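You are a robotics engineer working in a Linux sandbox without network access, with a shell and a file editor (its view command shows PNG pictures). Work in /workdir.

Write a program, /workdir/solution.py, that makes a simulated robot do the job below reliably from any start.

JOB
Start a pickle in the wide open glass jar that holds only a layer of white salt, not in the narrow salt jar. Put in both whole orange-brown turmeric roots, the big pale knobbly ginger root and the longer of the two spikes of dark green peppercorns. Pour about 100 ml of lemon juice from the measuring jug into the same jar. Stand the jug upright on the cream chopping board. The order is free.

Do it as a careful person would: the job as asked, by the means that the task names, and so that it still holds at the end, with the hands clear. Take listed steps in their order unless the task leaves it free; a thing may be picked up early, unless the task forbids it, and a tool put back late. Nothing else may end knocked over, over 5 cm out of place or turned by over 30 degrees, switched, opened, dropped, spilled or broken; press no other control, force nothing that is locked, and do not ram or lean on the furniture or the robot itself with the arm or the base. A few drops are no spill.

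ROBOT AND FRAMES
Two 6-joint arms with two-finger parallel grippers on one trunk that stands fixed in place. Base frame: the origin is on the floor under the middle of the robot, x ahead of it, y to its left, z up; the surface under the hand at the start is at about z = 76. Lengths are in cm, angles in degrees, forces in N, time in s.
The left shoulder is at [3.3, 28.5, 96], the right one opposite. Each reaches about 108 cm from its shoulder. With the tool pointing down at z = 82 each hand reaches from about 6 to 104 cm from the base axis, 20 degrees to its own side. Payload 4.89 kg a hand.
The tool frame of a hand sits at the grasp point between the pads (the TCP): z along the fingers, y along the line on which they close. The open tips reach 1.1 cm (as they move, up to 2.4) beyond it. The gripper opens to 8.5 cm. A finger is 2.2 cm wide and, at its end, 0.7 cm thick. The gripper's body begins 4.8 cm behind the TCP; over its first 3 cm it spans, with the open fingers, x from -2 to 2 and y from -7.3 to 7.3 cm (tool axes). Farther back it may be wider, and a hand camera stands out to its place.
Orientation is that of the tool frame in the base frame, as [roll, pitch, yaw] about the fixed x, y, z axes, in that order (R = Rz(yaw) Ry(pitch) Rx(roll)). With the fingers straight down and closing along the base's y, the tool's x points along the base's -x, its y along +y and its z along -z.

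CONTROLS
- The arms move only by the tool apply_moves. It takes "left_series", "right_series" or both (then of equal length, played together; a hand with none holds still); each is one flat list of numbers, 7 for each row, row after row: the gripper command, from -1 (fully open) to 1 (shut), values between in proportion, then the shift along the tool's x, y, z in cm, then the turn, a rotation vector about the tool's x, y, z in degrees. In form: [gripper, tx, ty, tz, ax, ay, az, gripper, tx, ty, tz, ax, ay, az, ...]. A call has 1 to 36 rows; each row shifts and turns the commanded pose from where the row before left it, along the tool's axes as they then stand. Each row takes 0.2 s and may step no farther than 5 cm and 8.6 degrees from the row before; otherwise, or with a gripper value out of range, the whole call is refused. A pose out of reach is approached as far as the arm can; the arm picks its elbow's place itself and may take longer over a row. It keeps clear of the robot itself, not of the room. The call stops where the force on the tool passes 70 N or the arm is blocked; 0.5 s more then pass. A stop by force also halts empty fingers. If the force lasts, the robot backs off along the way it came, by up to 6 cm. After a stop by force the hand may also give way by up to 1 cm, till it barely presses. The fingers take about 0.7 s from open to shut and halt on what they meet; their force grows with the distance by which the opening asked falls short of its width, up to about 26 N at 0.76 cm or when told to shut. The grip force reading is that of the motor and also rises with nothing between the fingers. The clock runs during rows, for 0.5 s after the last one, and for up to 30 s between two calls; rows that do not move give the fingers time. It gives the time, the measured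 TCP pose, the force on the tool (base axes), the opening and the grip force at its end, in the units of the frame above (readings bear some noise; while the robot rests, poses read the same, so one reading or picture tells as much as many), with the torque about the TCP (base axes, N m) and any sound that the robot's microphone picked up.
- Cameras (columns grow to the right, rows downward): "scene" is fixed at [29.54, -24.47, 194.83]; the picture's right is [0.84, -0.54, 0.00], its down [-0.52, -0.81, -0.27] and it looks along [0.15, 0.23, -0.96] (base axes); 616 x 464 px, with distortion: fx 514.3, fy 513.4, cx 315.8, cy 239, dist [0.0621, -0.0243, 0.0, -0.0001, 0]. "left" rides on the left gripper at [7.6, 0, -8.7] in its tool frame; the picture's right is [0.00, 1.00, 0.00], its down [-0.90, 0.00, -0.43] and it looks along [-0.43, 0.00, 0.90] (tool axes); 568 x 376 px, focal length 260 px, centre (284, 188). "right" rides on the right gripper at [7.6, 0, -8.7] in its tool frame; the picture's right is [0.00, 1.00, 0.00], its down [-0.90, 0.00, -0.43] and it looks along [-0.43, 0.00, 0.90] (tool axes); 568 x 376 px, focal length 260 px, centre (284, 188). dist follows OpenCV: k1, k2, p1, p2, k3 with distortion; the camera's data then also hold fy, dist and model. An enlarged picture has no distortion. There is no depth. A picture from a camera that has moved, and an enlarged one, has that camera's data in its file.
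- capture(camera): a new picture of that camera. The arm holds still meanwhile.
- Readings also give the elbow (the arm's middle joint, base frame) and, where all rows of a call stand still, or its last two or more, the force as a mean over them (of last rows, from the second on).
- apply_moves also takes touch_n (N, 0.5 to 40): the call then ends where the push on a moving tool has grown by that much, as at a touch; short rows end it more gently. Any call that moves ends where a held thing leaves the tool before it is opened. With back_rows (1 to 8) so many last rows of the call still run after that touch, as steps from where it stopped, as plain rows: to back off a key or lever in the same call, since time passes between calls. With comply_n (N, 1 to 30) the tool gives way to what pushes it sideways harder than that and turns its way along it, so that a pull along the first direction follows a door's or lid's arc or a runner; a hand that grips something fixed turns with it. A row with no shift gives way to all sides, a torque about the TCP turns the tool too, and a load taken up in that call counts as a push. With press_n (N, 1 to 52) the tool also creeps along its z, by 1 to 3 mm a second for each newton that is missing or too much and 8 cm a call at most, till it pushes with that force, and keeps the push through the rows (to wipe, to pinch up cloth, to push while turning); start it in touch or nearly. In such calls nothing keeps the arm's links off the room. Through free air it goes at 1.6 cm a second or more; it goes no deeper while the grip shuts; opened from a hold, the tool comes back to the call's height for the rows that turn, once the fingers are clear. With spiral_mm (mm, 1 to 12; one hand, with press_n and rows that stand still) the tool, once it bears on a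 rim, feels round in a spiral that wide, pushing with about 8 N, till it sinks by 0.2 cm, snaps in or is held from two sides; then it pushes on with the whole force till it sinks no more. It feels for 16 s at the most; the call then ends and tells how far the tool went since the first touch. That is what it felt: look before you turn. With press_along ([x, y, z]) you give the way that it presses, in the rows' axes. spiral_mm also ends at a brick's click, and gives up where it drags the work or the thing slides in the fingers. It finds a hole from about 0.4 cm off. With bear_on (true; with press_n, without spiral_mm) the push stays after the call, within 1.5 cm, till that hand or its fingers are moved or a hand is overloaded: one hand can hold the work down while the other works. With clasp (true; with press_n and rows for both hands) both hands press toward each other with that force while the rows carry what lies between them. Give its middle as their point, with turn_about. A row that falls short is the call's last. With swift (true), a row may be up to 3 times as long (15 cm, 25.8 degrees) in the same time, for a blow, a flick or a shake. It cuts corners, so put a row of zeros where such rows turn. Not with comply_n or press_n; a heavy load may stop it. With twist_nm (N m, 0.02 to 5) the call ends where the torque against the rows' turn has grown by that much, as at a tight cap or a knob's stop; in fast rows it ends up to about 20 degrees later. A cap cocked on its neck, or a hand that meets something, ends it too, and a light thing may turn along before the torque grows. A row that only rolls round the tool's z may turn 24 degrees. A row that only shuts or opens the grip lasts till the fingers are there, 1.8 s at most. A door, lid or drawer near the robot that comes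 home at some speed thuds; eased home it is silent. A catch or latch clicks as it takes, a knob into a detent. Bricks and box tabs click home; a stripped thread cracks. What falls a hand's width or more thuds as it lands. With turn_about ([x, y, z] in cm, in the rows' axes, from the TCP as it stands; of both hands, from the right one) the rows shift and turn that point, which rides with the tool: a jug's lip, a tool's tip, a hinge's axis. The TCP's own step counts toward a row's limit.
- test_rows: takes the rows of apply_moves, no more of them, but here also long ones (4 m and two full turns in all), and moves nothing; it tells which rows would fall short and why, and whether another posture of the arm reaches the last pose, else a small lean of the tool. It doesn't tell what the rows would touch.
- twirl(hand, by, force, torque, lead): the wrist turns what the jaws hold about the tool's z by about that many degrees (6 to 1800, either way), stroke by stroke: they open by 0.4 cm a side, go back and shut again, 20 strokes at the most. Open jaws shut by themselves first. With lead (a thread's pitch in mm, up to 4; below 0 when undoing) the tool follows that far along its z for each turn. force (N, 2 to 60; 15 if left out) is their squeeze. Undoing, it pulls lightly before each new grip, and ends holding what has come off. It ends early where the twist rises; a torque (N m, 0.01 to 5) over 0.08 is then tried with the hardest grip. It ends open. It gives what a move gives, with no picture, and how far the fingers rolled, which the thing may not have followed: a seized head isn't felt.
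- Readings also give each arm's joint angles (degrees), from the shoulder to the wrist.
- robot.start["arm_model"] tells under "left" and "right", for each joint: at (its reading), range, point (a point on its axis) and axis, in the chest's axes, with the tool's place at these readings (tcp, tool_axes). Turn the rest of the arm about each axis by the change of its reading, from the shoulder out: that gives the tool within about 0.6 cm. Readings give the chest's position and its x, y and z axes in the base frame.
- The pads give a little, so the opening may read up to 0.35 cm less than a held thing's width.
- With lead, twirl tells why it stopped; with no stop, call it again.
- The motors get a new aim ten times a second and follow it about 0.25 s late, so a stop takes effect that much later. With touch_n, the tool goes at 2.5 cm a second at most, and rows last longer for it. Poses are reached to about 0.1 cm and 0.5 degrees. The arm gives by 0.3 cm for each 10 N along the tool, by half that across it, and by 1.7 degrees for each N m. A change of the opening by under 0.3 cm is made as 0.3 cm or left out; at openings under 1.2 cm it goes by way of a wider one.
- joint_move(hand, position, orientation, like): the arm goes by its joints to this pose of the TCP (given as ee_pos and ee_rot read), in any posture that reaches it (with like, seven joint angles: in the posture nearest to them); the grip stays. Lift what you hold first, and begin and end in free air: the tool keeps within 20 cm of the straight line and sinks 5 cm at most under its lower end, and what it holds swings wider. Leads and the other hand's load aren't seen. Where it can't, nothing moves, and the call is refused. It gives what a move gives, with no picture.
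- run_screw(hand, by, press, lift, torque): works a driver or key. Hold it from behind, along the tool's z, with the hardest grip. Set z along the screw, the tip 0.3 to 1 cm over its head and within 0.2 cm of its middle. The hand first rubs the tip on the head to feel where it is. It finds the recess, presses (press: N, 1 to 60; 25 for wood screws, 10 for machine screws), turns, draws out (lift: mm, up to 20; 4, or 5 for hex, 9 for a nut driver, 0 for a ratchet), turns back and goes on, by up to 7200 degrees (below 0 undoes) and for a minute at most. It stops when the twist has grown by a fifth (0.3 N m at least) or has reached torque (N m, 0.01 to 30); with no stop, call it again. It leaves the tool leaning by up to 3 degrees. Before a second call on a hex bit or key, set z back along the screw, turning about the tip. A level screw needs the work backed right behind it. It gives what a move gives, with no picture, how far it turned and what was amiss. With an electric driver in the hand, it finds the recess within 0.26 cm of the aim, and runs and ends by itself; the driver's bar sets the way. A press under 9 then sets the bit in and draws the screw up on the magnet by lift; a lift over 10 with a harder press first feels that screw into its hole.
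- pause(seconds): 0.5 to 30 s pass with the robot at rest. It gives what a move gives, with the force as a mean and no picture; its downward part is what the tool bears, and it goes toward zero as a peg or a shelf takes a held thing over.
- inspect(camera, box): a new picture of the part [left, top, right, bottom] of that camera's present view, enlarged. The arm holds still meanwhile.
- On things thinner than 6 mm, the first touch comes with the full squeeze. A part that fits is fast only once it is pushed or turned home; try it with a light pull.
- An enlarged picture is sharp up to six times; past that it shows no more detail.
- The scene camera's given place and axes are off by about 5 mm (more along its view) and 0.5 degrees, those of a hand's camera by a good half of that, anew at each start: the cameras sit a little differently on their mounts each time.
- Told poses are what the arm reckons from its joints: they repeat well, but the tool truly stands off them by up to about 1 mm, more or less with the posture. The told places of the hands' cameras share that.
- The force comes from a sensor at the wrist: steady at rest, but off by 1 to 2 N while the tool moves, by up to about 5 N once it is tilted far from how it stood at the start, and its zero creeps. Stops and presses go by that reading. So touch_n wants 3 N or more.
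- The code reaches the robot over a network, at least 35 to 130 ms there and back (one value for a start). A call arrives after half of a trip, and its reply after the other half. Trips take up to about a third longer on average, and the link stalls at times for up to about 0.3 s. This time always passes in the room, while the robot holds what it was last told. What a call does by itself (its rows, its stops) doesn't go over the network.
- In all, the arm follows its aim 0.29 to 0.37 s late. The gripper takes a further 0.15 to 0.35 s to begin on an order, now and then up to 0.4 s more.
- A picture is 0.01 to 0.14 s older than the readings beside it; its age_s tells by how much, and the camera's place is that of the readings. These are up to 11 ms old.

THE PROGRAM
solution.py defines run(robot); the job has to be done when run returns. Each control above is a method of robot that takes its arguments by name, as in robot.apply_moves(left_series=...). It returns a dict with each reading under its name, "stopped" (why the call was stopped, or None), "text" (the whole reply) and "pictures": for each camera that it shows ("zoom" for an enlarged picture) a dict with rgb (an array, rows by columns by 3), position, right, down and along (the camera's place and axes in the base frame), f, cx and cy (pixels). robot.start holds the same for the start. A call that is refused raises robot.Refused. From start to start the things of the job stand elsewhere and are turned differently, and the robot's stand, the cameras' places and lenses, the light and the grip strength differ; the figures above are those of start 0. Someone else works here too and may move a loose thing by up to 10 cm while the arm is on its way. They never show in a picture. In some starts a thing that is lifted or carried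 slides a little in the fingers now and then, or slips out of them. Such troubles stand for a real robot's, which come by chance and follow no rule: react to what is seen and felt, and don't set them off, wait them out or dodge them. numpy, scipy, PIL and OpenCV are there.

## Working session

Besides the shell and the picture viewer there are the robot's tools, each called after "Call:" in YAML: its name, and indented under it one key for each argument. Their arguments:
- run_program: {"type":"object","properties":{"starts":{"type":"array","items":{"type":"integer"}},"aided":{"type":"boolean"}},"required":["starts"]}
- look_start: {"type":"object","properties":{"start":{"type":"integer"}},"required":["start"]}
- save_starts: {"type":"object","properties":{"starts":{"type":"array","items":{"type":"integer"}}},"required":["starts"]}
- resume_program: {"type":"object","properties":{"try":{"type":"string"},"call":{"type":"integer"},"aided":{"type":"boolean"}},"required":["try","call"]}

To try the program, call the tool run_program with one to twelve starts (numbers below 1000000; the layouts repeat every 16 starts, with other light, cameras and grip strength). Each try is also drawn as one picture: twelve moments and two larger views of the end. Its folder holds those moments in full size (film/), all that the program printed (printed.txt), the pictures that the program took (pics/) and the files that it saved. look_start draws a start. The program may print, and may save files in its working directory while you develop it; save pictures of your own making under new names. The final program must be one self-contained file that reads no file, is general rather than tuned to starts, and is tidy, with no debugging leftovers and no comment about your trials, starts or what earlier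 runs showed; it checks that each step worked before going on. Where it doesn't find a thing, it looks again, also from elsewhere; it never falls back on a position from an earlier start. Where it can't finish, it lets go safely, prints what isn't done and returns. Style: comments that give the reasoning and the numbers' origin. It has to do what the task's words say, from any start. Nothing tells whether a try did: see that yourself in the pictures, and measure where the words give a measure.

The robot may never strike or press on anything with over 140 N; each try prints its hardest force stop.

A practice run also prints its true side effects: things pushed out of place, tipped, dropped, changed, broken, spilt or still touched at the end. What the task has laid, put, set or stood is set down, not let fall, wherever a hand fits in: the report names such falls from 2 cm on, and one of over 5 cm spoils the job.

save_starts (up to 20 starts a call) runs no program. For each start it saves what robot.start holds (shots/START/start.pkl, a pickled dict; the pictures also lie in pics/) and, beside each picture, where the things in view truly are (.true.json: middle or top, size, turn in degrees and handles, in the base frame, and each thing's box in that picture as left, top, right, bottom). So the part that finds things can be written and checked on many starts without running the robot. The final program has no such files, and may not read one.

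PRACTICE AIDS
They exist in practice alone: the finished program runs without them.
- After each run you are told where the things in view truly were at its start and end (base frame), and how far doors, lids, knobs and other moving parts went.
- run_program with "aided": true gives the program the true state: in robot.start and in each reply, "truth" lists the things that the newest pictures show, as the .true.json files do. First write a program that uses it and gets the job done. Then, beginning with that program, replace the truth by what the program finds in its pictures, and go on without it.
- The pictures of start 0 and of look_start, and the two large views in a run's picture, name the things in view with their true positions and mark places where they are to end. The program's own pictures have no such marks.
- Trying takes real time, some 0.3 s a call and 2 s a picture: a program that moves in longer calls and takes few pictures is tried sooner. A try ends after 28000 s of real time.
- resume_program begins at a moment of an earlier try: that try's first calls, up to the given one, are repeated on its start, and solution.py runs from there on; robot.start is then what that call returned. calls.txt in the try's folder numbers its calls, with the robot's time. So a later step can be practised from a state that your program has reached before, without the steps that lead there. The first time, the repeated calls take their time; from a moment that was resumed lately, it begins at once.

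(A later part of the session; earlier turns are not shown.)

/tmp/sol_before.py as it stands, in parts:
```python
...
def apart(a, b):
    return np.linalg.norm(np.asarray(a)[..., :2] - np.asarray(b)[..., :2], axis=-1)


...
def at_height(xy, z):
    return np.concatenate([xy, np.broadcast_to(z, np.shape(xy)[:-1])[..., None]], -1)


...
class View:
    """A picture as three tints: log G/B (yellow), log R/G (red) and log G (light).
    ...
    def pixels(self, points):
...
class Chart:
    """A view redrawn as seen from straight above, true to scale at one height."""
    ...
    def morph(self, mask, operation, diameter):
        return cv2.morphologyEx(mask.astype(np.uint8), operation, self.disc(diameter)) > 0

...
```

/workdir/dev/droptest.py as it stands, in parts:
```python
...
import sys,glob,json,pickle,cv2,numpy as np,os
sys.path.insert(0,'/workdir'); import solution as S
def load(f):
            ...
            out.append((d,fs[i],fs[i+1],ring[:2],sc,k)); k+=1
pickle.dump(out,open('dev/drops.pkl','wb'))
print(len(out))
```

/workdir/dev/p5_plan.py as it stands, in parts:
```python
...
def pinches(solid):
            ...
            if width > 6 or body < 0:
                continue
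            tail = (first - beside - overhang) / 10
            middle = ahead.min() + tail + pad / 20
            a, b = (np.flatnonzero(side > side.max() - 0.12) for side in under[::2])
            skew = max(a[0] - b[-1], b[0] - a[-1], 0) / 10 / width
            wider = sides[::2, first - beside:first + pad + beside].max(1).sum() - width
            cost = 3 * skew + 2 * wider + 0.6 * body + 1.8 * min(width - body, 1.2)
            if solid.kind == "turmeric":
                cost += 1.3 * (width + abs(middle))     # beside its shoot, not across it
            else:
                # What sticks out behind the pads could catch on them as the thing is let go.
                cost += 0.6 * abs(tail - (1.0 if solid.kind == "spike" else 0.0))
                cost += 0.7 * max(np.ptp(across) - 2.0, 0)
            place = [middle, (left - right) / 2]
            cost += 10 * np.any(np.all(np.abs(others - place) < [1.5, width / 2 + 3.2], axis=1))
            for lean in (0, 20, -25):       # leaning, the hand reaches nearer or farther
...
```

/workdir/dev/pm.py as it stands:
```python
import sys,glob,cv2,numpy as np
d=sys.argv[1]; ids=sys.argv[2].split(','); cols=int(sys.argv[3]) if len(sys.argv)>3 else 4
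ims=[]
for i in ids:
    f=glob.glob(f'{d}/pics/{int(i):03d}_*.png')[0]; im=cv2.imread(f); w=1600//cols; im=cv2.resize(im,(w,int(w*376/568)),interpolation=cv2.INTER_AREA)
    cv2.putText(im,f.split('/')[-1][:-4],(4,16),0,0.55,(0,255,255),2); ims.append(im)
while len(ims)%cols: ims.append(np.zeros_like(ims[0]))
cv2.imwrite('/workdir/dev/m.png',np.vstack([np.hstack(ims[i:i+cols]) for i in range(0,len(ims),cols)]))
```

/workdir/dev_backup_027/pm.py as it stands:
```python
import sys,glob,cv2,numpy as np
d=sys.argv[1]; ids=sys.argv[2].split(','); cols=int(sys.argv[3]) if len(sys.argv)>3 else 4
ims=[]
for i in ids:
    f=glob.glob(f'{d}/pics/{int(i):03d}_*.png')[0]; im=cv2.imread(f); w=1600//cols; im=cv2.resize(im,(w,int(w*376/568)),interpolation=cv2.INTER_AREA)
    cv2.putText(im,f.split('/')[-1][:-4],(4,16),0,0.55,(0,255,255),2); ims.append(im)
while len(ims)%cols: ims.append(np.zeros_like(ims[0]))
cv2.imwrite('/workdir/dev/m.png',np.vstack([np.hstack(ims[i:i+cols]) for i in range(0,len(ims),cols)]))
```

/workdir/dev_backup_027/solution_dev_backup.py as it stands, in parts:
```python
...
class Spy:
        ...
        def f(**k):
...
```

```bash
cd /workdir && cat > dev/droptest2.py <<'EOF'
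import sys,glob,json,pickle,cv2,numpy as np,os
sys.path.insert(0,'/workdir'); import solution as S
def load(f):
    c=json.load(open(f[:-3]+'json')); c={k:(np.array(v) if isinstance(v,list) else v) for k,v in c.items()}
    c['rgb']=cv2.imread(f)[...,::-1].copy(); return c
o=pickle.load(open('dev/drops.pkl','rb'))
sel=[r for r in o if r[4]['spike']<2.5 and r[4]['ginger']<2.5]
sel.sort(key=lambda r:r[4]['turmeric'])
rows=[]
for r in sel[:10]:
    va,vb=S.View(load(r[1])),S.View(load(r[2]))
    ca,cb=[S.Chart(v,S.TABLE+2.5,r[3],9,0.08) for v in (va,vb)]
    def rgb(v,c):
        w=(v.pixels(S.at_height(c.xy,S.TABLE+2.5))-0.5).astype(np.float32)
        return np.clip(cv2.remap(v.rgb,w,None,cv2.INTER_LINEAR)[...,::-1]*1.4,0,255).astype(np.uint8)
    def g(x,lo,hi): return cv2.applyColorMap(np.uint8(np.clip((np.nan_to_num(x)-lo)/(hi-lo),0,1)*255),cv2.COLORMAP_JET)
    a=rgb(va,ca); cv2.putText(a,r[0][5:]+' %.1f'%r[4]['turmeric'],(2,12),0,0.42,(0,255,255),1)
    rows.append(np.hstack([a,rgb(vb,cb),g(cb.yellow,-0.1,0.6),g(cb.yellow-ca.yellow,-0.1,0.6)]))
im=np.hstack([np.vstack(rows[:5]),np.vstack(rows[5:])]); cv2.imwrite('dev/m.png',im); print(im.shape)
EOF
python3 dev/droptest2.py; ls runs/035_start96/pics/*.png | xargs -n1 basename | tr '\n' ' '; echo; ls runs/035_start122/pics/*.png | xargs -n1 basename | tr '\n' ' '
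```

```text
(1130, 1808, 3)
000_left.png 000_right.png 000_scene.png 004_scene.png 008_zoom.png 010_left.png 014_zoom.png 017_zoom.png 021_zoom.png 027_zoom.png 031_zoom.png 034_zoom.png 039_right.png 045_left.png 055_zoom.png 065_zoom.png 069_left.png 074_right.png 085_zoom.png 094_zoom.png 098_right.png 103_left.png 113_zoom.png 122_zoom.png 125_left.png 129_left.png 134_right.png 139_left.png 143_right.png 148_left.png 152_scene.png 155_zoom.png 158_zoom.png 161_left.png 165_left.png 169_right.png 174_left.png 183_zoom.png 192_zoom.png 195_zoom.png 197_zoom.png 201_left.png 208_zoom.png 217_left.png 226_zoom.png 229_zoom.png 233_left.png 242_zoom.png 249_left.png 259_zoom.png 261_zoom.png 263_zoom.png 265_zoom.png 267_left.png 
000_left.png 000_right.png 000_scene.png 004_scene.png 008_zoom.png 011_zoom.png 015_zoom.png 021_zoom.png 025_zoom.png 028_zoom.png 032_right.png 038_left.png 048_zoom.png 058_zoom.png 063_right.png 067_right.png 079_scene.png 082_zoom.png 086_zoom.png 091_right.png 094_right.png 105_zoom.png 114_zoom.png 117_right.png 121_right.png 131_zoom.png 140_zoom.png 143_right.png 147_right.png 156_zoom.png 165_zoom.png 168_zoom.png 170_zoom.png 174_right.png 182_zoom.png 191_right.png 201_zoom.png 203_right.png 206_zoom.png 208_right.png 210_zoom.png 212_zoom.png 215_right.png 217_right.png 
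```

View /workdir/dev/m.png

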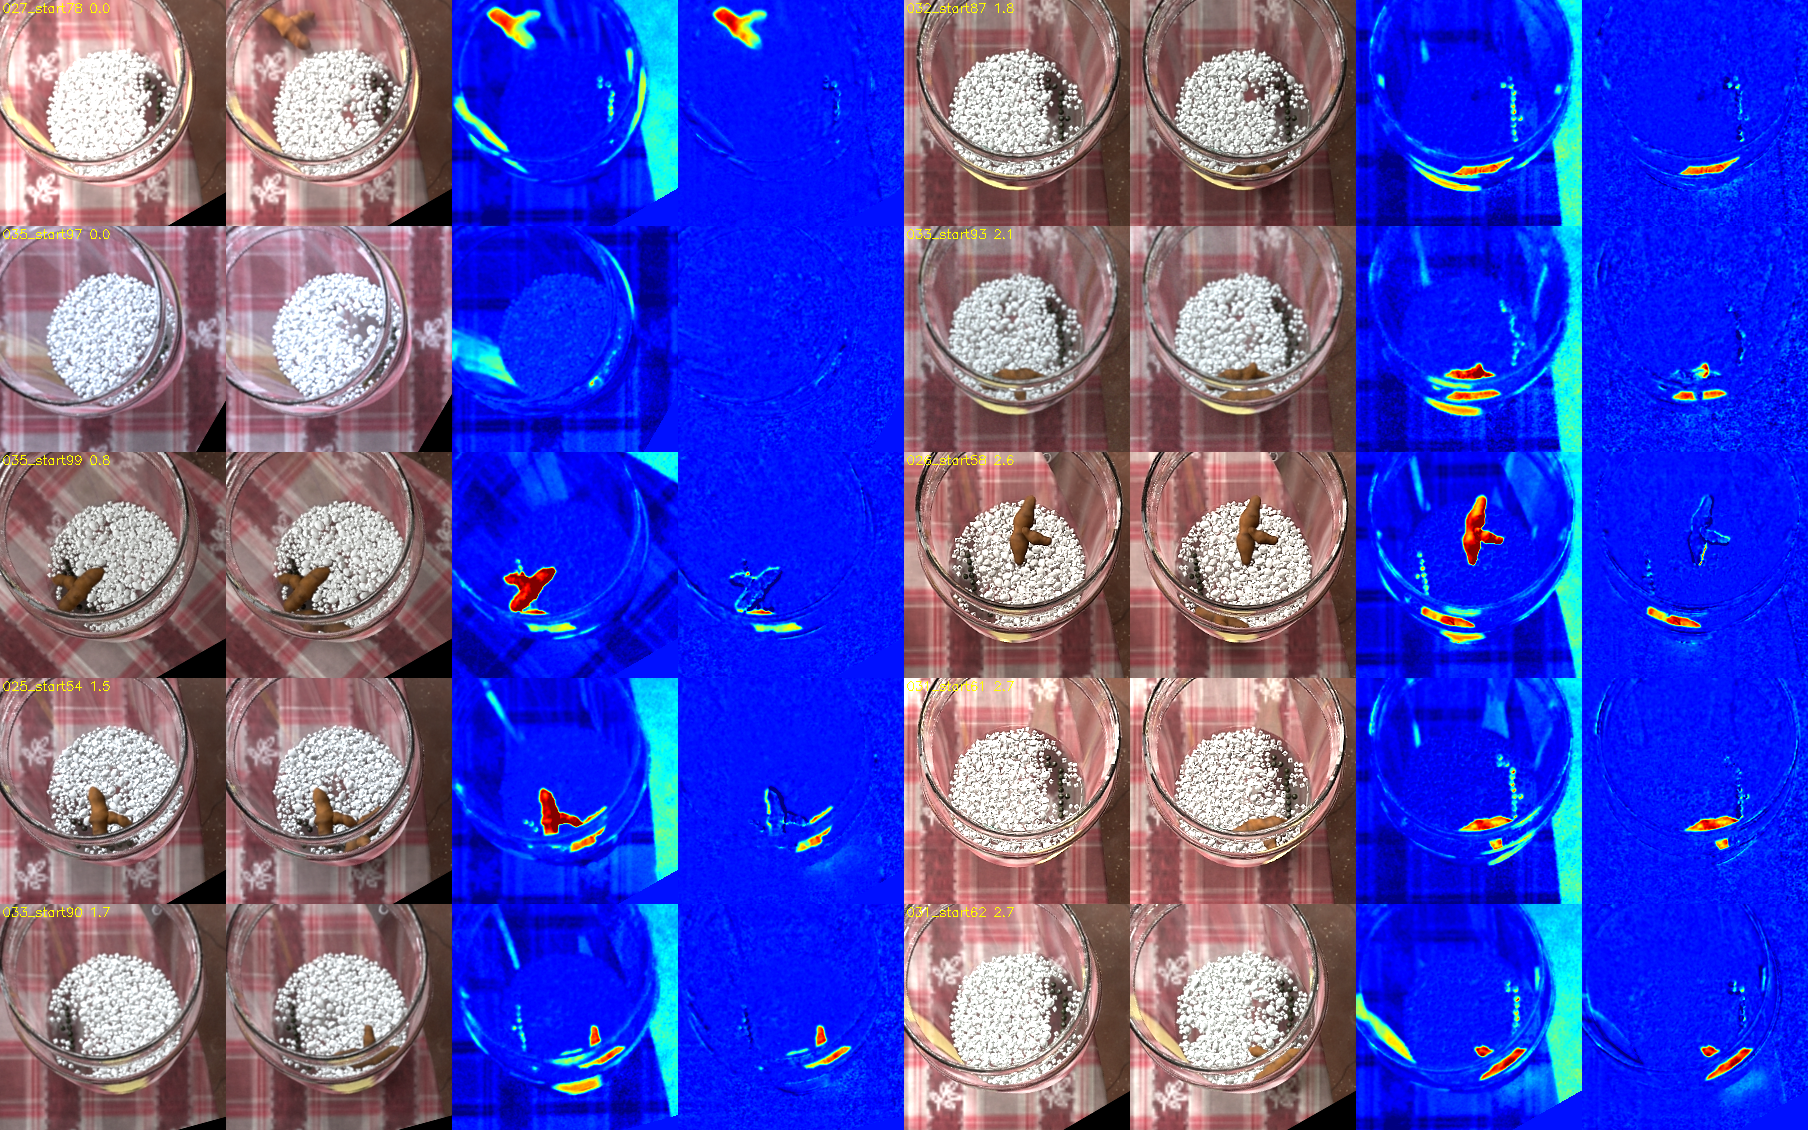

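```bash
cd /workdir && python3 - <<'EOF'
import cv2,glob,numpy as np
ims=[]
for d in ['035_start99','035_start96','035_start97','035_start98','035_start100','035_start101']:
    fs=sorted(glob.glob(f'runs/{d}/pics/*_zoom.png'))
    im=cv2.imread(fs[2]); h,w=im.shape[:2]
    c=im[int(h*.1):int(h*.75), w//2-int(h*.325):w//2+int(h*.325)]
    c=cv2.resize(np.clip(c*1.4,0,255).astype(np.uint8),(560,560),interpolation=cv2.INTER_CUBIC)
    cv2.putText(c,d+' '+fs[2][-12:-4],(4,18),0,0.6,(0,255,255),2); ims.append(c)
cv2.imwrite('dev/m.png',np.vstack([np.hstack(ims[:3]),np.hstack(ims[3:])]))
EOF
grep -l "pepper" shots/*/pics/*.true.json 2>/dev/null | head -3; python3 - <<'EOF'
import json,glob
for s in range(16):
    seen={}
    for f in glob.glob(f'/workdir/shots/{s}/**/*.true.json',recursive=True):
        d=json.load(open(f)); 
        items=d if isinstance(d,list) else d.get('things',d)
        for t in items:
            if 'pepper' in t.get('name','') or 'wide jar' in t.get('name',''):
                seen[(t['name'],tuple(t.get('middle',[])))]=t.get('size')
    print(s,seen)
EOF
```

```text
shots/0/pics/000_left.true.json
shots/0/pics/000_right.true.json
shots/0/pics/000_scene.true.json
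0 {('wide jar', ()): [12.1, 12.1, 15.2], ('green pepper spike', ()): [7.3, 5.9, 1.2]}
1 {('wide jar', ()): [12.1, 12.1, 15.2], ('green pepper spike', ()): [7.3, 5.9, 1.2]}
2 {('wide jar', ()): [12.1, 12.1, 15.2], ('green pepper spike', ()): [7.3, 5.9, 1.2]}
3 {('wide jar', ()): [12.1, 12.1, 15.2], ('green pepper spike', ()): [7.3, 5.9, 1.2]}
4 {('wide jar', ()): [12.1, 12.1, 15.2], ('green pepper spike', ()): [7.3, 5.9, 1.2]}
5 {('wide jar', ()): [12.1, 12.1, 15.2], ('green pepper spike', ()): [7.3, 5.9, 1.2]}
6 {('wide jar', ()): [12.1, 12.1, 15.2], ('green pepper spike', ()): [7.3, 5.9, 1.2]}
7 {('wide jar', ()): [12.1, 12.1, 15.2], ('green pepper spike', ()): [7.3, 5.9, 1.2]}
8 {('wide jar', ()): [12.1, 12.1, 15.2], ('green pepper spike', ()): [7.3, 5.9, 1.2]}
9 {('wide jar', ()): [12.1, 12.1, 15.2], ('green pepper spike', ()): [7.3, 5.9, 1.2]}
10 {('wide jar', ()): [12.1, 12.1, 15.2], ('green pepper spike', ()): [7.3, 5.9, 1.2]}
11 {('wide jar', ()): [12.1, 12.1, 15.2], ('green pepper spike', ()): [7.3, 5.9, 1.2]}
12 {('wide jar', ()): [12.1, 12.1, 15.2], ('green pepper spike', ()): [3.9, 1.5, 1.0]}
13 {('wide jar', ()): [12.1, 12.1, 15.2], ('green pepper spike', ()): [7.3, 5.9, 1.2]}
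14 {('wide jar', ()): [12.1, 12.1, 15.2], ('green pepper spike', ()): [7.3, 5.9, 1.2]}
15 {('wide jar', ()): [12.1, 12.1, 15.2], ('green pepper spike', ()): [7.3, 5.9, 1.2]}
```

View /workdir/dev/m.png

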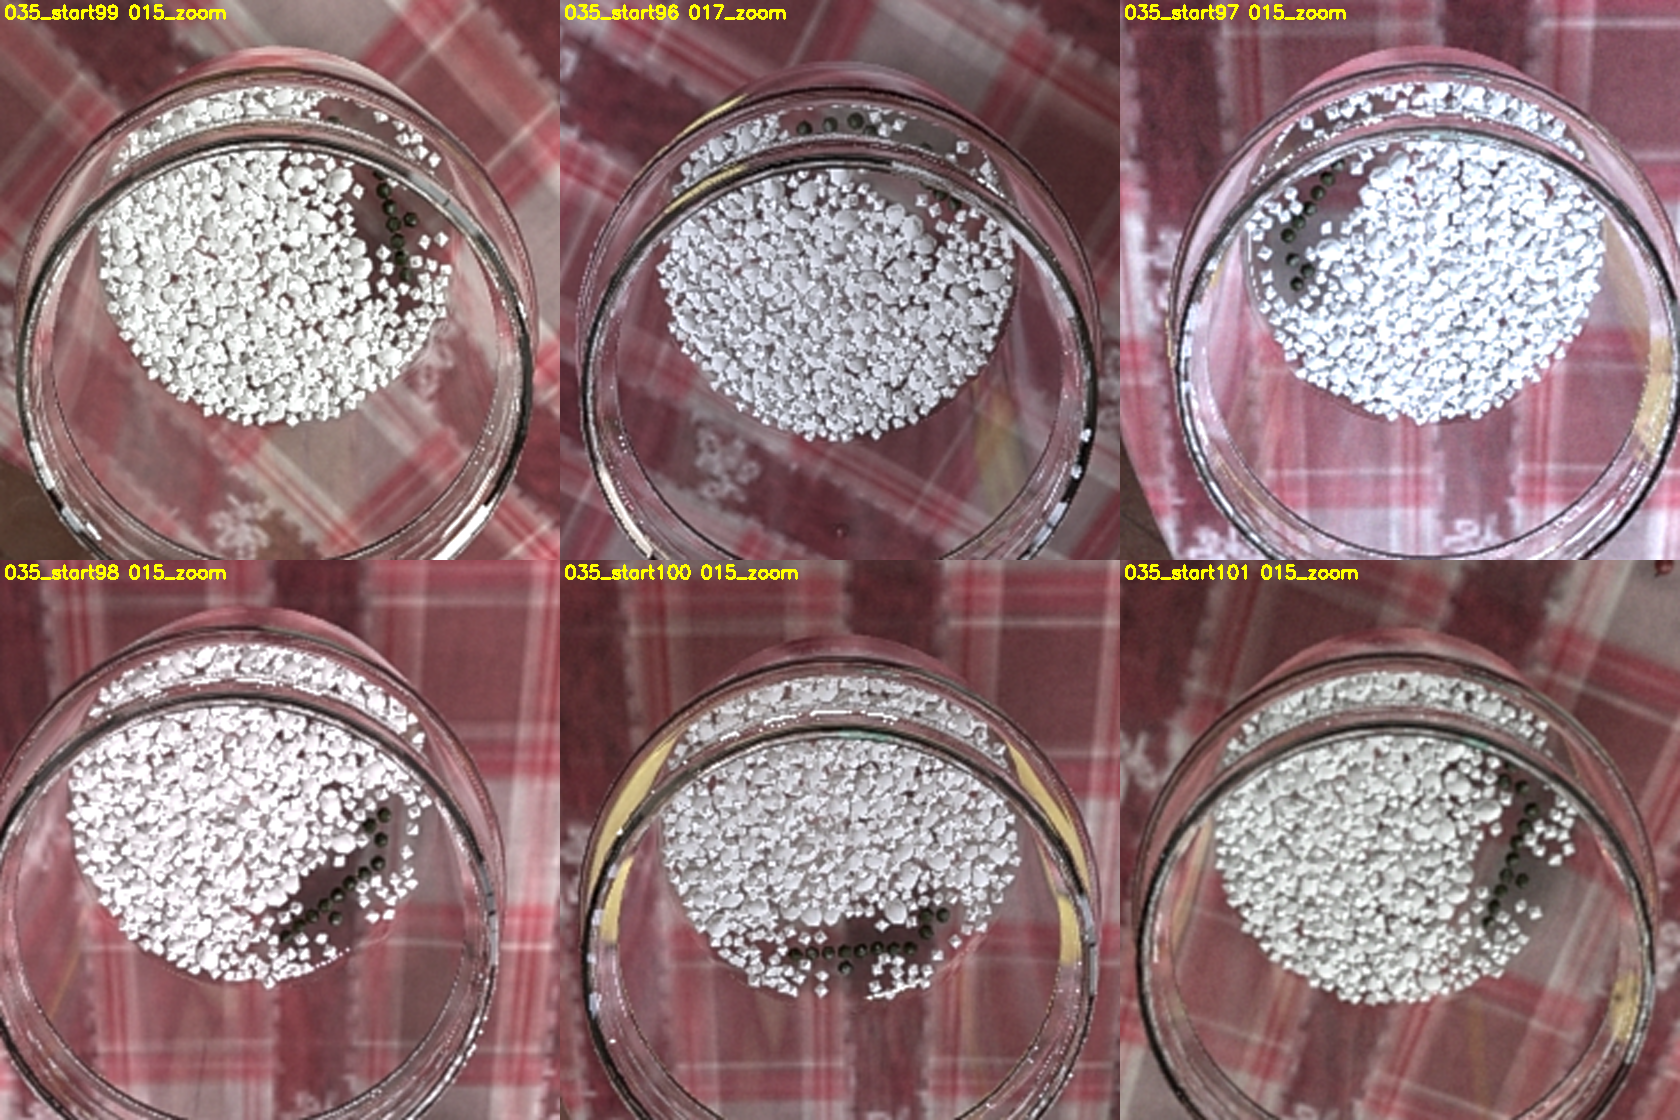

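```bash
cd /workdir && cat > dev/droptest3.py <<'EOF'
import sys,glob,json,pickle,cv2,numpy as np,os
sys.path.insert(0,'/workdir'); import solution as S
def load(f):
    c=json.load(open(f[:-3]+'json')); c={k:(np.array(v) if isinstance(v,list) else v) for k,v in c.items()}
    c['rgb']=cv2.imread(f)[...,::-1].copy(); return c
o=pickle.load(open('dev/drops.pkl','rb'))
res=[]
for r in o:
    va,vb=S.View(load(r[1])),S.View(load(r[2]))
    ca,cb=[S.Chart(v,S.TABLE+2.5,r[3],9,0.08) for v in (va,vb)]
    inside=S.apart(ca.xy,r[3])<S.JAR_RADIUS+0.5
    sc=[]
    for th in (0.1,0.15,0.2,0.25):
        m=ca.morph(cb.yellow-ca.yellow>th,cv2.MORPH_OPEN,0.3)&inside
        sc.append(m.sum()*0.0064)
    kind='g' if r[4]['ginger']>12 else 's' if r[4]['spike']>2.5 and r[4]['turmeric']<r[4]['spike'] else 't'
    res.append((kind,sc,r[0][5:],r[2][-12:-9],r[4]))
for k in 'tsg':
    rs=sorted([x for x in res if x[0]==k],key=lambda x:x[1][1])
    print(k,len(rs))
    for x in rs[:9]: print('  ',x[2],x[3],np.round(x[1],1),{a:round(b,1) for a,b in x[4].items()})
EOF
python3 dev/droptest3.py; python3 dev/pm.py runs/035_start96 125,129,134,139,143,148,161,165,169,174 4; cp dev/m.png dev/m96.png;  python3 dev/pm.py runs/035_start122 63,67,91,94,105,114 3
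```

```text
t 109
   035_start97 057 [0. 0. 0. 0.] {'turmeric': np.float64(0.0), 'spike': np.float64(0.0), 'ginger': np.float64(0.2)}
   027_start78 058 [0.6 0.5 0.3 0.2] {'turmeric': np.float64(0.0), 'spike': np.float64(0.2), 'ginger': np.float64(0.4)}
   027_start78 329 [1.9 0.9 0.1 0. ] {'turmeric': np.float64(6.1), 'spike': np.float64(3.8), 'ginger': np.float64(1.8)}
   025_start54 093 [2.5 2.  1.5 1. ] {'turmeric': np.float64(1.5), 'spike': np.float64(0.1), 'ginger': np.float64(0.0)}
   035_start99 086 [2.7 2.1 1.6 1. ] {'turmeric': np.float64(0.8), 'spike': np.float64(0.0), 'ginger': np.float64(0.0)}
   032_start87 055 [2.8 2.5 2.3 2.1] {'turmeric': np.float64(1.8), 'spike': np.float64(0.9), 'ginger': np.float64(0.9)}
   033_start90 059 [3.2 2.9 2.4 2.1] {'turmeric': np.float64(1.7), 'spike': np.float64(0.6), 'ginger': np.float64(1.0)}
   026_start58 092 [3.1 2.9 2.7 2.5] {'turmeric': np.float64(2.6), 'spike': np.float64(0.2), 'ginger': np.float64(0.6)}
   033_start93 088 [3.5 2.9 2.6 2.2] {'turmeric': np.float64(2.1), 'spike': np.float64(1.0), 'ginger': np.float64(0.9)}
s 56
   033_start90 161 [0.5 0.3 0.2 0.2] {'turmeric': np.float64(0.1), 'spike': np.float64(3.0), 'ginger': np.float64(2.8)}
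   033_start90 263 [0.5 0.3 0.2 0. ] {'turmeric': np.float64(3.6), 'spike': np.float64(5.7), 'ginger': np.float64(3.3)}
   033_start89 114 [1.3 0.9 0.7 0.4] {'turmeric': np.float64(0.2), 'spike': np.float64(4.6), 'ginger': np.float64(4.6)}
   031_start57 113 [2.2 1.2 0.2 0. ] {'turmeric': np.float64(0.1), 'spike': np.float64(6.5), 'ginger': np.float64(6.0)}
   035_start97 150 [2.  1.6 1.2 0.8] {'turmeric': np.float64(0.3), 'spike': np.float64(3.1), 'ginger': np.float64(2.7)}
   026_start57 114 [2.7 1.7 0.8 0.6] {'turmeric': np.float64(0.5), 'spike': np.float64(4.4), 'ginger': np.float64(3.4)}
   026_start66 111 [3.  2.  1.1 0.4] {'turmeric': np.float64(0.2), 'spike': np.float64(6.2), 'ginger': np.float64(6.1)}
   032_start83 113 [3.2 2.2 1.2 0.7] {'turmeric': np.float64(0.8), 'spike': np.float64(4.3), 'ginger': np.float64(3.9)}
   035_start122 140 [3.3 2.4 1.7 1.1] {'turmeric': np.float64(0.7), 'spike': np.float64(6.8), 'ginger': np.float64(6.2)}
g 54
   032_start85 140 [11.1  7.7  4.   1.7] {'turmeric': np.float64(0.3), 'spike': np.float64(6.0), 'ginger': np.float64(25.4)}
   025_start47 178 [19.   8.3  3.9  3.3] {'turmeric': np.float64(3.4), 'spike': np.float64(10.2), 'ginger': np.float64(23.9)}
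   033_start94 142 [13.3 11.   6.5  3.9] {'turmeric': np.float64(0.7), 'spike': np.float64(1.9), 'ginger': np.float64(17.0)}
   035_start101 141 [16.7 11.6  7.6  3.8] {'turmeric': np.float64(0.1), 'spike': np.float64(12.5), 'ginger': np.float64(18.4)}
   025_start53 218 [15.8 12.1  3.9  1.2] {'turmeric': np.float64(0.6), 'spike': np.float64(6.3), 'ginger': np.float64(22.4)}
   026_start60 163 [16.7 13.3  9.6  5.6] {'turmeric': np.float64(1.1), 'spike': np.float64(8.9), 'ginger': np.float64(22.4)}
   035_start97 176 [23.4 13.6  2.   0.7] {'turmeric': np.float64(0.9), 'spike': np.float64(9.5), 'ginger': np.float64(35.7)}
   033_start91 137 [18.9 14.2  7.8  3.5] {'turmeric': np.float64(2.2), 'spike': np.float64(8.0), 'ginger': np.float64(23.5)}
   031_start59 138 [20.6 15.5  9.1  4.3] {'turmeric': np.float64(0.6), 'spike': np.float64(7.1), 'ginger': np.float64(28.4)}
```

View /workdir/dev/m96.png

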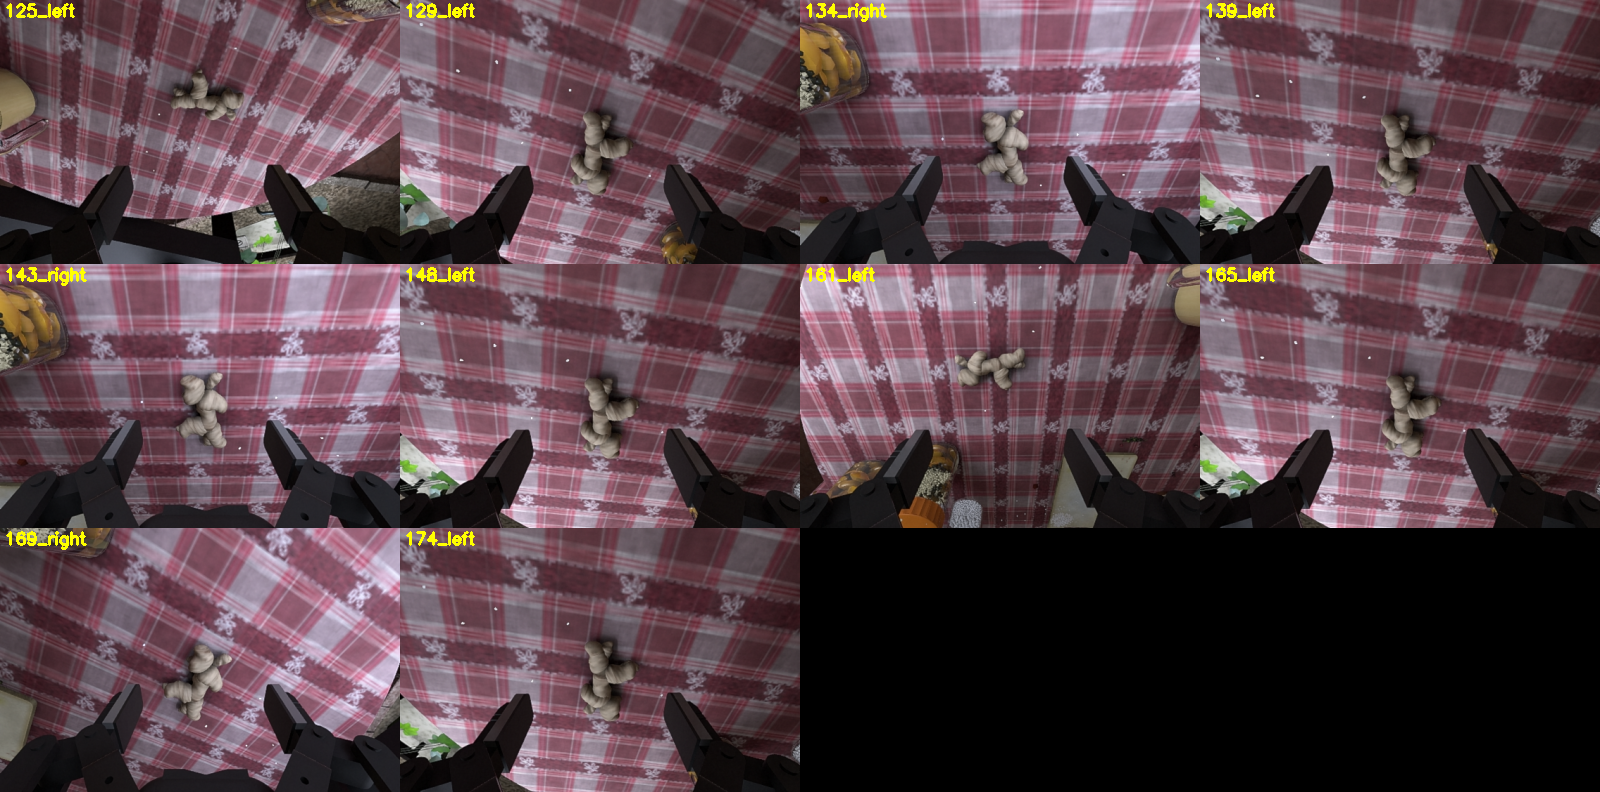

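View /workdir/dev/m.png

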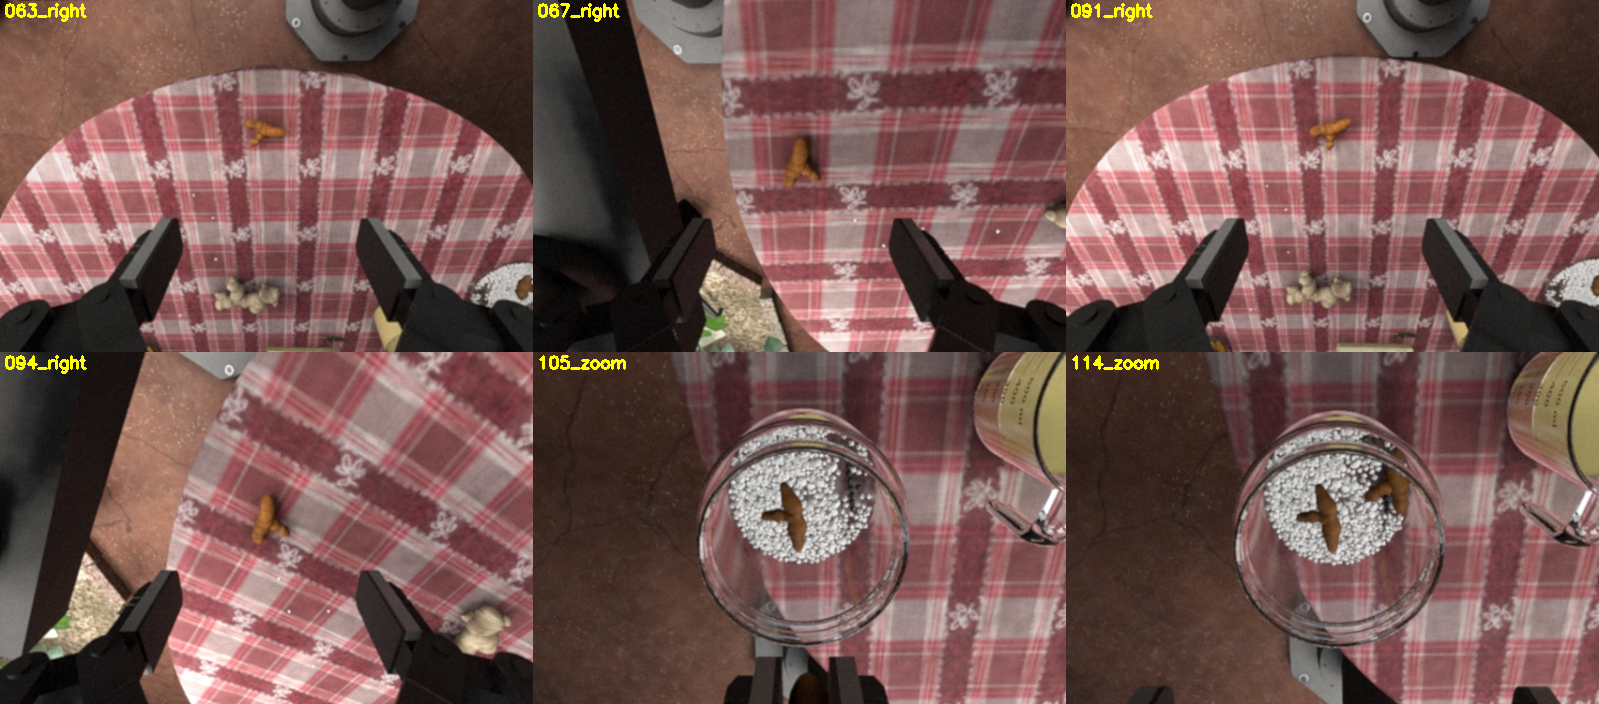

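```bash
cd /workdir && sed -n 676,830p solution.py; grep -n "def choose_pick" -A48 dev/p7_job.py; grep -n "def newly_in_jar" -A8 dev/p3_vis.py
```

```text
# ---------------------------------------------------------------------------- planning

JAR_LOOK = 13.0     # from the rim: as near as shows the whole jar


def look_pose(hand, point, yaw, distance):
    """The tool pointing at a point from a distance: the camera then has it over the fingers."""
    poses = leaning_out(hand, make_pose(point, point[2], yaw))
    poses[:, :3] -= distance * axes_of(poses)[:, :, 2]
    return first_in_reach(hand, poses)


def jar_look(hand, jar, yaw):
    return look_pose(hand, at_height(jar, JAR_RIM), yaw, JAR_LOOK)


def pinches(solid):
    """Ways to pinch a lying thing from above, as (cost, place, yaw, lean, width), best first.

    The pads should meet it opposite each other, across its body: pressed between thin tips
    it pops out. Its width should change little just beside them. Long things are taken by
    an end, so that they can hang. The open fingers should not come down on a neighbour.
    """
    pad, beside, overhang, found = 22, 4, 6, []          # in strips of 1 mm
    for yaw in range(-180, 180, 10):
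        frame = heading(np.array([yaw, yaw + 90]))
        ahead, across = ((solid.points - solid.centre) @ frame.T).T
        others = (solid.neighbours - solid.centre) @ frame.T
        strip = np.round((ahead - ahead.min()) * 10).astype(int) + beside + overhang
        sides = np.full((4, strip.max() + beside + 1), -9.0)
        for row, (sign, part) in enumerate(product((1, -1), (slice(None), solid.thick))):
            np.maximum.at(sides[row], strip[part], sign * across[part])
        for first in range(beside, sides.shape[1] - pad - beside + 1, 2):
            under = sides[:, first:first + pad]
            left, body_left, right, body_right = under.max(1)
            width, body = left + right, body_left + body_right
            if width > 6 or body < 0:
                continue
            tail = (first - beside - overhang) / 10
            middle = ahead.min() + tail + pad / 20
            a, b = (np.flatnonzero(side > side.max() - 0.12) for side in under[::2])
            skew = max(a[0] - b[-1], b[0] - a[-1], 0) / 10 / width
            wider = sides[::2, first - beside:first + pad + beside].max(1).sum() - width
            cost = 3 * skew + 2 * wider + 0.6 * body + 1.8 * min(width - body, 1.2)
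            if solid.kind == "turmeric":
                cost += 1.3 * (width + abs(middle))     # beside its shoot, not across it
            else:
                # What sticks out behind the pads could catch on them as the thing is let go.
                cost += 0.6 * abs(tail - (1.0 if solid.kind == "spike" else 0.0))
                cost += 0.7 * max(np.ptp(across) - 2.0, 0)
            place = [middle, (left - right) / 2]
            cost += 10 * np.any(np.all(np.abs(others - place) < [1.5, width / 2 + 3.2], axis=1))
            for lean in (0, 20, -25):       # leaning, the hand reaches nearer or farther
                # Then only the pads' rear corners are low enough; on a tapering end they slip off.
                on_end = max(-np.sign(lean) * middle, 0) if solid.kind == "turmeric" else 0
                found.append((cost + 0.02 * abs(lean) + 2 * on_end,
                              solid.centre + place @ frame, yaw, lean, width))
    return sorted(found, key=lambda pinch: pinch[0])


@dataclass
class Load:
    """What a hand holds: its points in the tool frame and the width between the pads."""
    points: np.ndarray
    width: float

    def with_hand(self, opened=0.0):
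        return np.concatenate([hand_points(self.width + opened), self.points])


LET_GO = 1.6    # opening added to drop a thing; more would keep the knuckles out of the jar


def lowerings(load):
    """Ways to lower a load into the jar, as (cost, lean, TCP from the rim's middle at yaw 0).

    The ginger and the spike are as long as the mouth is wide, so the hand leans back till
    they hang. Only the fingers fit in; they go as deep as 0.8 cm of room to the glass allows.
    """
    shifts = np.array(list(product(np.arange(-6, 2.1, 0.4), np.arange(-3, 3.1, 0.4))))
    found = []
    for lean in (0, 15, 30, 45, 60, 70):
        pose = make_pose((0, 0), 0, 0, (-lean, 0))
        thing, hand = to_base(pose, load.points), to_base(pose, hand_points(load.width + LET_GO))
        play = JAR_MOUTH - apart(thing, -shifts[:, None]).max(1)
        radius = apart(hand, -shifts[:, None])
        over_glass = (radius > JAR_MOUTH - 0.8) & (radius < JAR_RADIUS + 1.0)
        height = np.where(over_glass, 0.8 - hand[:, 2], -np.inf).max(1)
        height = np.maximum(height, TABLE + 5 - JAR_RIM - thing[:, 2].min())   # over the rest
        cost = 3 * np.maximum(1.9 - play, 0) + 0.3 * (height + thing[:, 2].min()) + 0.005 * lean
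        best = np.argmin(cost)
        if play[best] > 0.5:
            found.append((cost[best], lean, np.append(shifts[best], height[best])))
    return sorted(found, key=lambda way: way[0])


def lowering_poses(load, jar, lean, offset, yaw):
    """The pose with the load 3 cm over the rim, and the one at which it is let go."""
    place = jar + offset[:2] @ heading(np.array([yaw, yaw + 90]))
    low = make_pose(place, JAR_RIM + offset[2], yaw, -lean * heading(yaw))
    return raised(low, JAR_RIM + 3 - to_base(low, load.with_hand())[:, 2].min()), low


def plan_lowering(hand, load, jar, obstacles):
    """The best (cost, lean, offset, yaw) that the arm reaches with room to spare, or None."""
    found = []
    for (cost, lean, offset), yaw in product(lowerings(load), range(-180, 180, 15)):
        poses = np.array([jar_look(hand, jar, yaw), *lowering_poses(load, jar, lean, offset, yaw)])
        spare = slack(hand, *poses)
        if spare > 2 and room(hand, poses, load.with_hand(), obstacles).min() > 2.5:
            found.append((cost + 0.06 * max(20 - spare, 0), lean, offset, yaw))
    return min(found, key=lambda way: way[0], default=None)


@dataclass
class Pick:
    hand: str
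    hover: np.ndarray
    grasp: np.ndarray
    opening: float
    load: Load


def plan_picks(solid, ways, poses_now, obstacles):
    """Picks by some pinches that are within reach and free, the best first. Staying near where
    a hand is counts a little, so that a second look does not upset the choice without need."""
    outline = cv2.convexHull(solid.points.astype(np.float32))[:, 0]
    body = np.concatenate([at_height(outline, solid.floor + share * THICKNESS[solid.kind])
                           for share in (0.2, 0.8)])
    found = []
    for (cost, place, yaw, lean, width), hand in product(ways, HANDS):
        opening = min(max(width + 3.0, 4.5), 8.5)
        grasp = make_pose(place, 0, yaw, lean * heading(yaw))
        grasp[:3] -= (fingertip(width) - 0.6) * at_height(axes_of(grasp)[:2, 2], 0.0)
        grasp[2] = solid.floor + 0.1 - to_base(grasp, hand_points(min(width, 3.0)))[:, 2].min()
        hover = look_pose(hand, grasp[:3], yaw, 9.0)
        spare = slack(hand, hover, grasp)
        if spare < 1:
            continue
        free = room(hand, np.linspace(hover, grasp, 4), hand_points(opening), obstacles).min()
        now = poses_now[hand]
        cost += (0.03 * max(15 - spare, 0) + 0.4 * max(3.5 - free, 0)
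                 + min(0.05 * apart(now, hover) + 0.01 * abs(wrap(now[5] - yaw)), 0.5))
        if free > 0.8:
            load = Load(to_tool(grasp, body), width)
            found.append((cost, Pick(hand, hover, grasp, opening, load)))
    return [pick for _, pick in sorted(found, key=lambda entry: entry[0])]


JUG_GAP, JUG_OPENING = 3.95, 6.5
ABOVE_HOLD = 7.0        # from there the open fingers are 2.5 cm over the rim
LIP = np.array([JUG_LIP, 0, JUG_RIM])

241:    def choose_pick(self, solid):
242-        """One of the best pinches; of the poorer ones only if something is in their way."""
243-        ways, obstacles = pinches(solid), self.obstacles() + self.salt_jars
244-        for some in (ways[:240], ways[240:1800:3]):
245-            for pick in plan_picks(solid, some, self.arms.pose, obstacles)[:40]:
246-                way = plan_lowering(pick.hand, pick.load, self.jar, self.obstacles(jar=False))
247-                if way and self.can_visit(pick.hand, pick.hover) and self.route(
248-                        pick.hand, pick.hover, jar_look(pick.hand, self.jar, way[3]), pick.load):
249-                    return pick
250-        raise Trouble(f"no hand can take the {solid.kind} to the jar")
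251-
252-    def take(self, kind):
253-        arms, solid = self.arms, self.search(kind)
254-        self.hints[kind].insert(0, solid.centre)
255-        for _ in range(5):      # plan anew after each look, till the hand is where it starts
256-            pick = self.choose_pick(solid)
257-            if alike(arms.pose[pick.hand], pick.hover, 2.5, 25):
258-                break
259-            arms.opening[pick.hand] = OPEN
260-            self.travel(pick.hand, pick.hover)
261-            found = self.sight(kind, solid.centre)
262-            if found:
263-                self.hints[kind].pop(0)
264-            solid = found[0] if found else self.search(kind)
265-            self.hints[kind].insert(0, solid.centre)
266-        else:
267-            raise Trouble(f"the {kind} is not where it was after each look")
268-        hand = pick.hand
269-        DBG(self,'pick',kind,hand,pick.grasp,pick.load.width)
270-        arms.opening[hand] = pick.opening
271-        arms.line(hand, pick.hover)
272-        arms.line(hand, pick.grasp, 0.5, touch=5)
273-        if arms.pose[hand][2] > pick.grasp[2] + 0.5:
274-            raise Trouble(f"the fingers met something above the {kind}")
275-        arms.set_fingers(hand, 0)
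276-        self.load, self.taken_from = pick.load, pick
277-        self.load.width = arms.gap(hand)
278-        DBG(self,'gripped',arms.gap(hand))
279-        # A poor grip shows within the first 2 cm, from where the thing has no far to fall.
280-        for pose in (raised(pick.grasp, 1.5), pick.hover):
281-            if not arms.line(hand, pose, 1.5) or not self.holding():
282-                raise Trouble(f"the {kind} did not come up with the hand")
283-        DBG(self,'lifted',arms.gap(hand))
284-        if kind != "turmeric" and abs(arms.gap(hand) - self.load.width) > 0.5:
285-            raise Trouble(f"the {kind} turned in the fingers")
286-        self.load.width = arms.gap(hand)
287-        self.hints[kind].pop(0)
288-
289-    def see_jar_again(self):
183:def newly_in_jar(before, after, kind, jar):
184-    """The area in cm^2 on the jar's floor that has taken on a kind's colour."""
185-    charts = [Chart(view, TABLE + 2.5, jar, 9, 0.08) for view in (before, after)]
186-    old, new = (coloured(chart, kind, np.False_) for chart in charts)
187-    return np.sum(new & ~old & (apart(charts[0].xy, jar) < JAR_RADIUS + 0.5)) * 0.08 ** 2
188-
189-
190-def find_juice(view, centre, half):
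191-    """Rough places of the jug, from the pale yellow disc in it (lemons are far yellower)."""
```

```bash
cd /workdir && cat dev/pickcmp.py; grep -n "def plan_picks" -A26 dev/p5_plan.py | head -5; grep -n "def look(self" -A25 solution.py
```

```text
import sys,glob,json,cv2,numpy as np,time,importlib.util
np.set_printoptions(precision=1,suppress=True,linewidth=200,legacy='1.25')
def load(p):
    sp=importlib.util.spec_from_file_location(p[-8:-3],p); m=importlib.util.module_from_spec(sp); sys.modules[p[-8:-3]]=m; sp.loader.exec_module(m); return m
OLD=load('/workdir/dev/final_032.py'); NEW=load('/workdir/solution.py')
def view(S,f):
    c=json.load(open(f[:-3]+'json'))
    c={k:(np.array(v,float) if isinstance(v,list) else v) for k,v in c.items()}; c['rgb']=cv2.imread(f)[...,::-1].copy()
    return S.View(c)
for d in sys.argv[1:]:
    for f in sorted(glob.glob(d+'/pics/*_left.png')+glob.glob(d+'/pics/*_right.png')):
        c=json.load(open(f[:-3]+'json'))
        if not 95.5<c['position'][2]<97.5: continue
        pos=np.array(c['position']); al=np.array(c['along']); place=(pos+al*(76.8-pos[2])/al[2])[:2]
        out=[]
        for S,batches in ((OLD,(slice(80),slice(80,600,3))),(NEW,(slice(240),slice(240,1800,3)))):
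            v=view(S,f); board=S.find_board(view(S,glob.glob(d+'/pics/004_scene.png')[0]),S.WORK_CENTRE,S.WORK_HALF) if not out else S.Board(board.centre,board.yaw)
            ss=[s for k in S.THICKNESS for s in S.find_solids(v,k,place,8,board)]
            ss=sorted(ss,key=lambda s:S.apart(s.centre,place))
            if not ss: break
            s=ss[0]; t=time.time(); ways=S.pinches(s)
            for i,b in enumerate(batches):
                ps=S.plan_picks(s,ways[b],S.PARKED,[])
                if ps: break
            p=ps[0]; h=S.heading(p.grasp[5])
            out.append(f"{s.kind[:4]} b{i} {p.hand[0]} yaw {p.grasp[5]:4.0f} lean {p.grasp[3:5]@h:3.0f} mid {(p.grasp[:2]-s.centre)@h:4.1f} w {p.load.width:.1f} {time.time()-t:.1f}s")
        if len(out)==2: print(f[9:16],f[-13:-4],' | '.join(out),'' if out[0][:-5]==out[1][:-5] else '  <<<',flush=True)
125:def plan_picks(solid, ways, poses_now, obstacles):
126-    """Picks by some pinches that are within reach and free, the best first. Staying near where
127-    a hand is counts a little, so that a second look does not upset the choice without need."""
128-    outline = cv2.convexHull(solid.points.astype(np.float32))[:, 0]
129-    body = np.concatenate([at_height(outline, solid.floor + share * THICKNESS[solid.kind])
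1039:    def look(self, hand, load=None, around=None):
1040-        """A view from a hand's camera; with around (points), enlarged till they fill it."""
1041-        self.wait(0.5)      # the picture is older than the readings, so the hand must rest
1042-        pose = self.pose[hand]
1043-        if around is None:
1044-            picture = self.robot.capture(camera=hand)["pictures"][hand]
1045-        else:
1046-            first = self.robot.start["pictures"][hand]
1047-            size = np.array(first["rgb"].shape[1::-1])
1048-            corners = View(first).pixels(to_base(self.start_pose[hand], to_tool(pose, around)))
1049-            span = size * np.clip((np.ptp(corners, axis=0) / size).max(), 1 / 6, 1)
1050-            corner = np.clip((corners.min(0) + corners.max(0) - span) / 2, 0, size - span)
1051-            box = [int(value) for value in (*corner, *(corner + span))]
1052-            picture = self.robot.inspect(camera=hand, box=box)["pictures"]["zoom"]
1053-        position = picture["position"] + axes_of(pose) @ self.camera_shift.get(hand, np.zeros(3))
1054-        return View({**picture, "position": position}, self.hidden(hand, load))
1055-
1056-
1057-# ------------------------------------------------------------------- finding the things
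1058-
1059-WORK_CENTRE, WORK_HALF = np.array([62.0, -10.0]), 45.0      # what the two hands reach
1060-LOOKOUTS = [(42, 5), (65, 18), (85, 8), (88, -18), (64, -10), (66, -38), (42, -28)]
1061-MOVED = 12.0        # someone may shift a thing by 10 cm; it is looked for this far round
1062-
1063-
1064-def around(centre, top):
```

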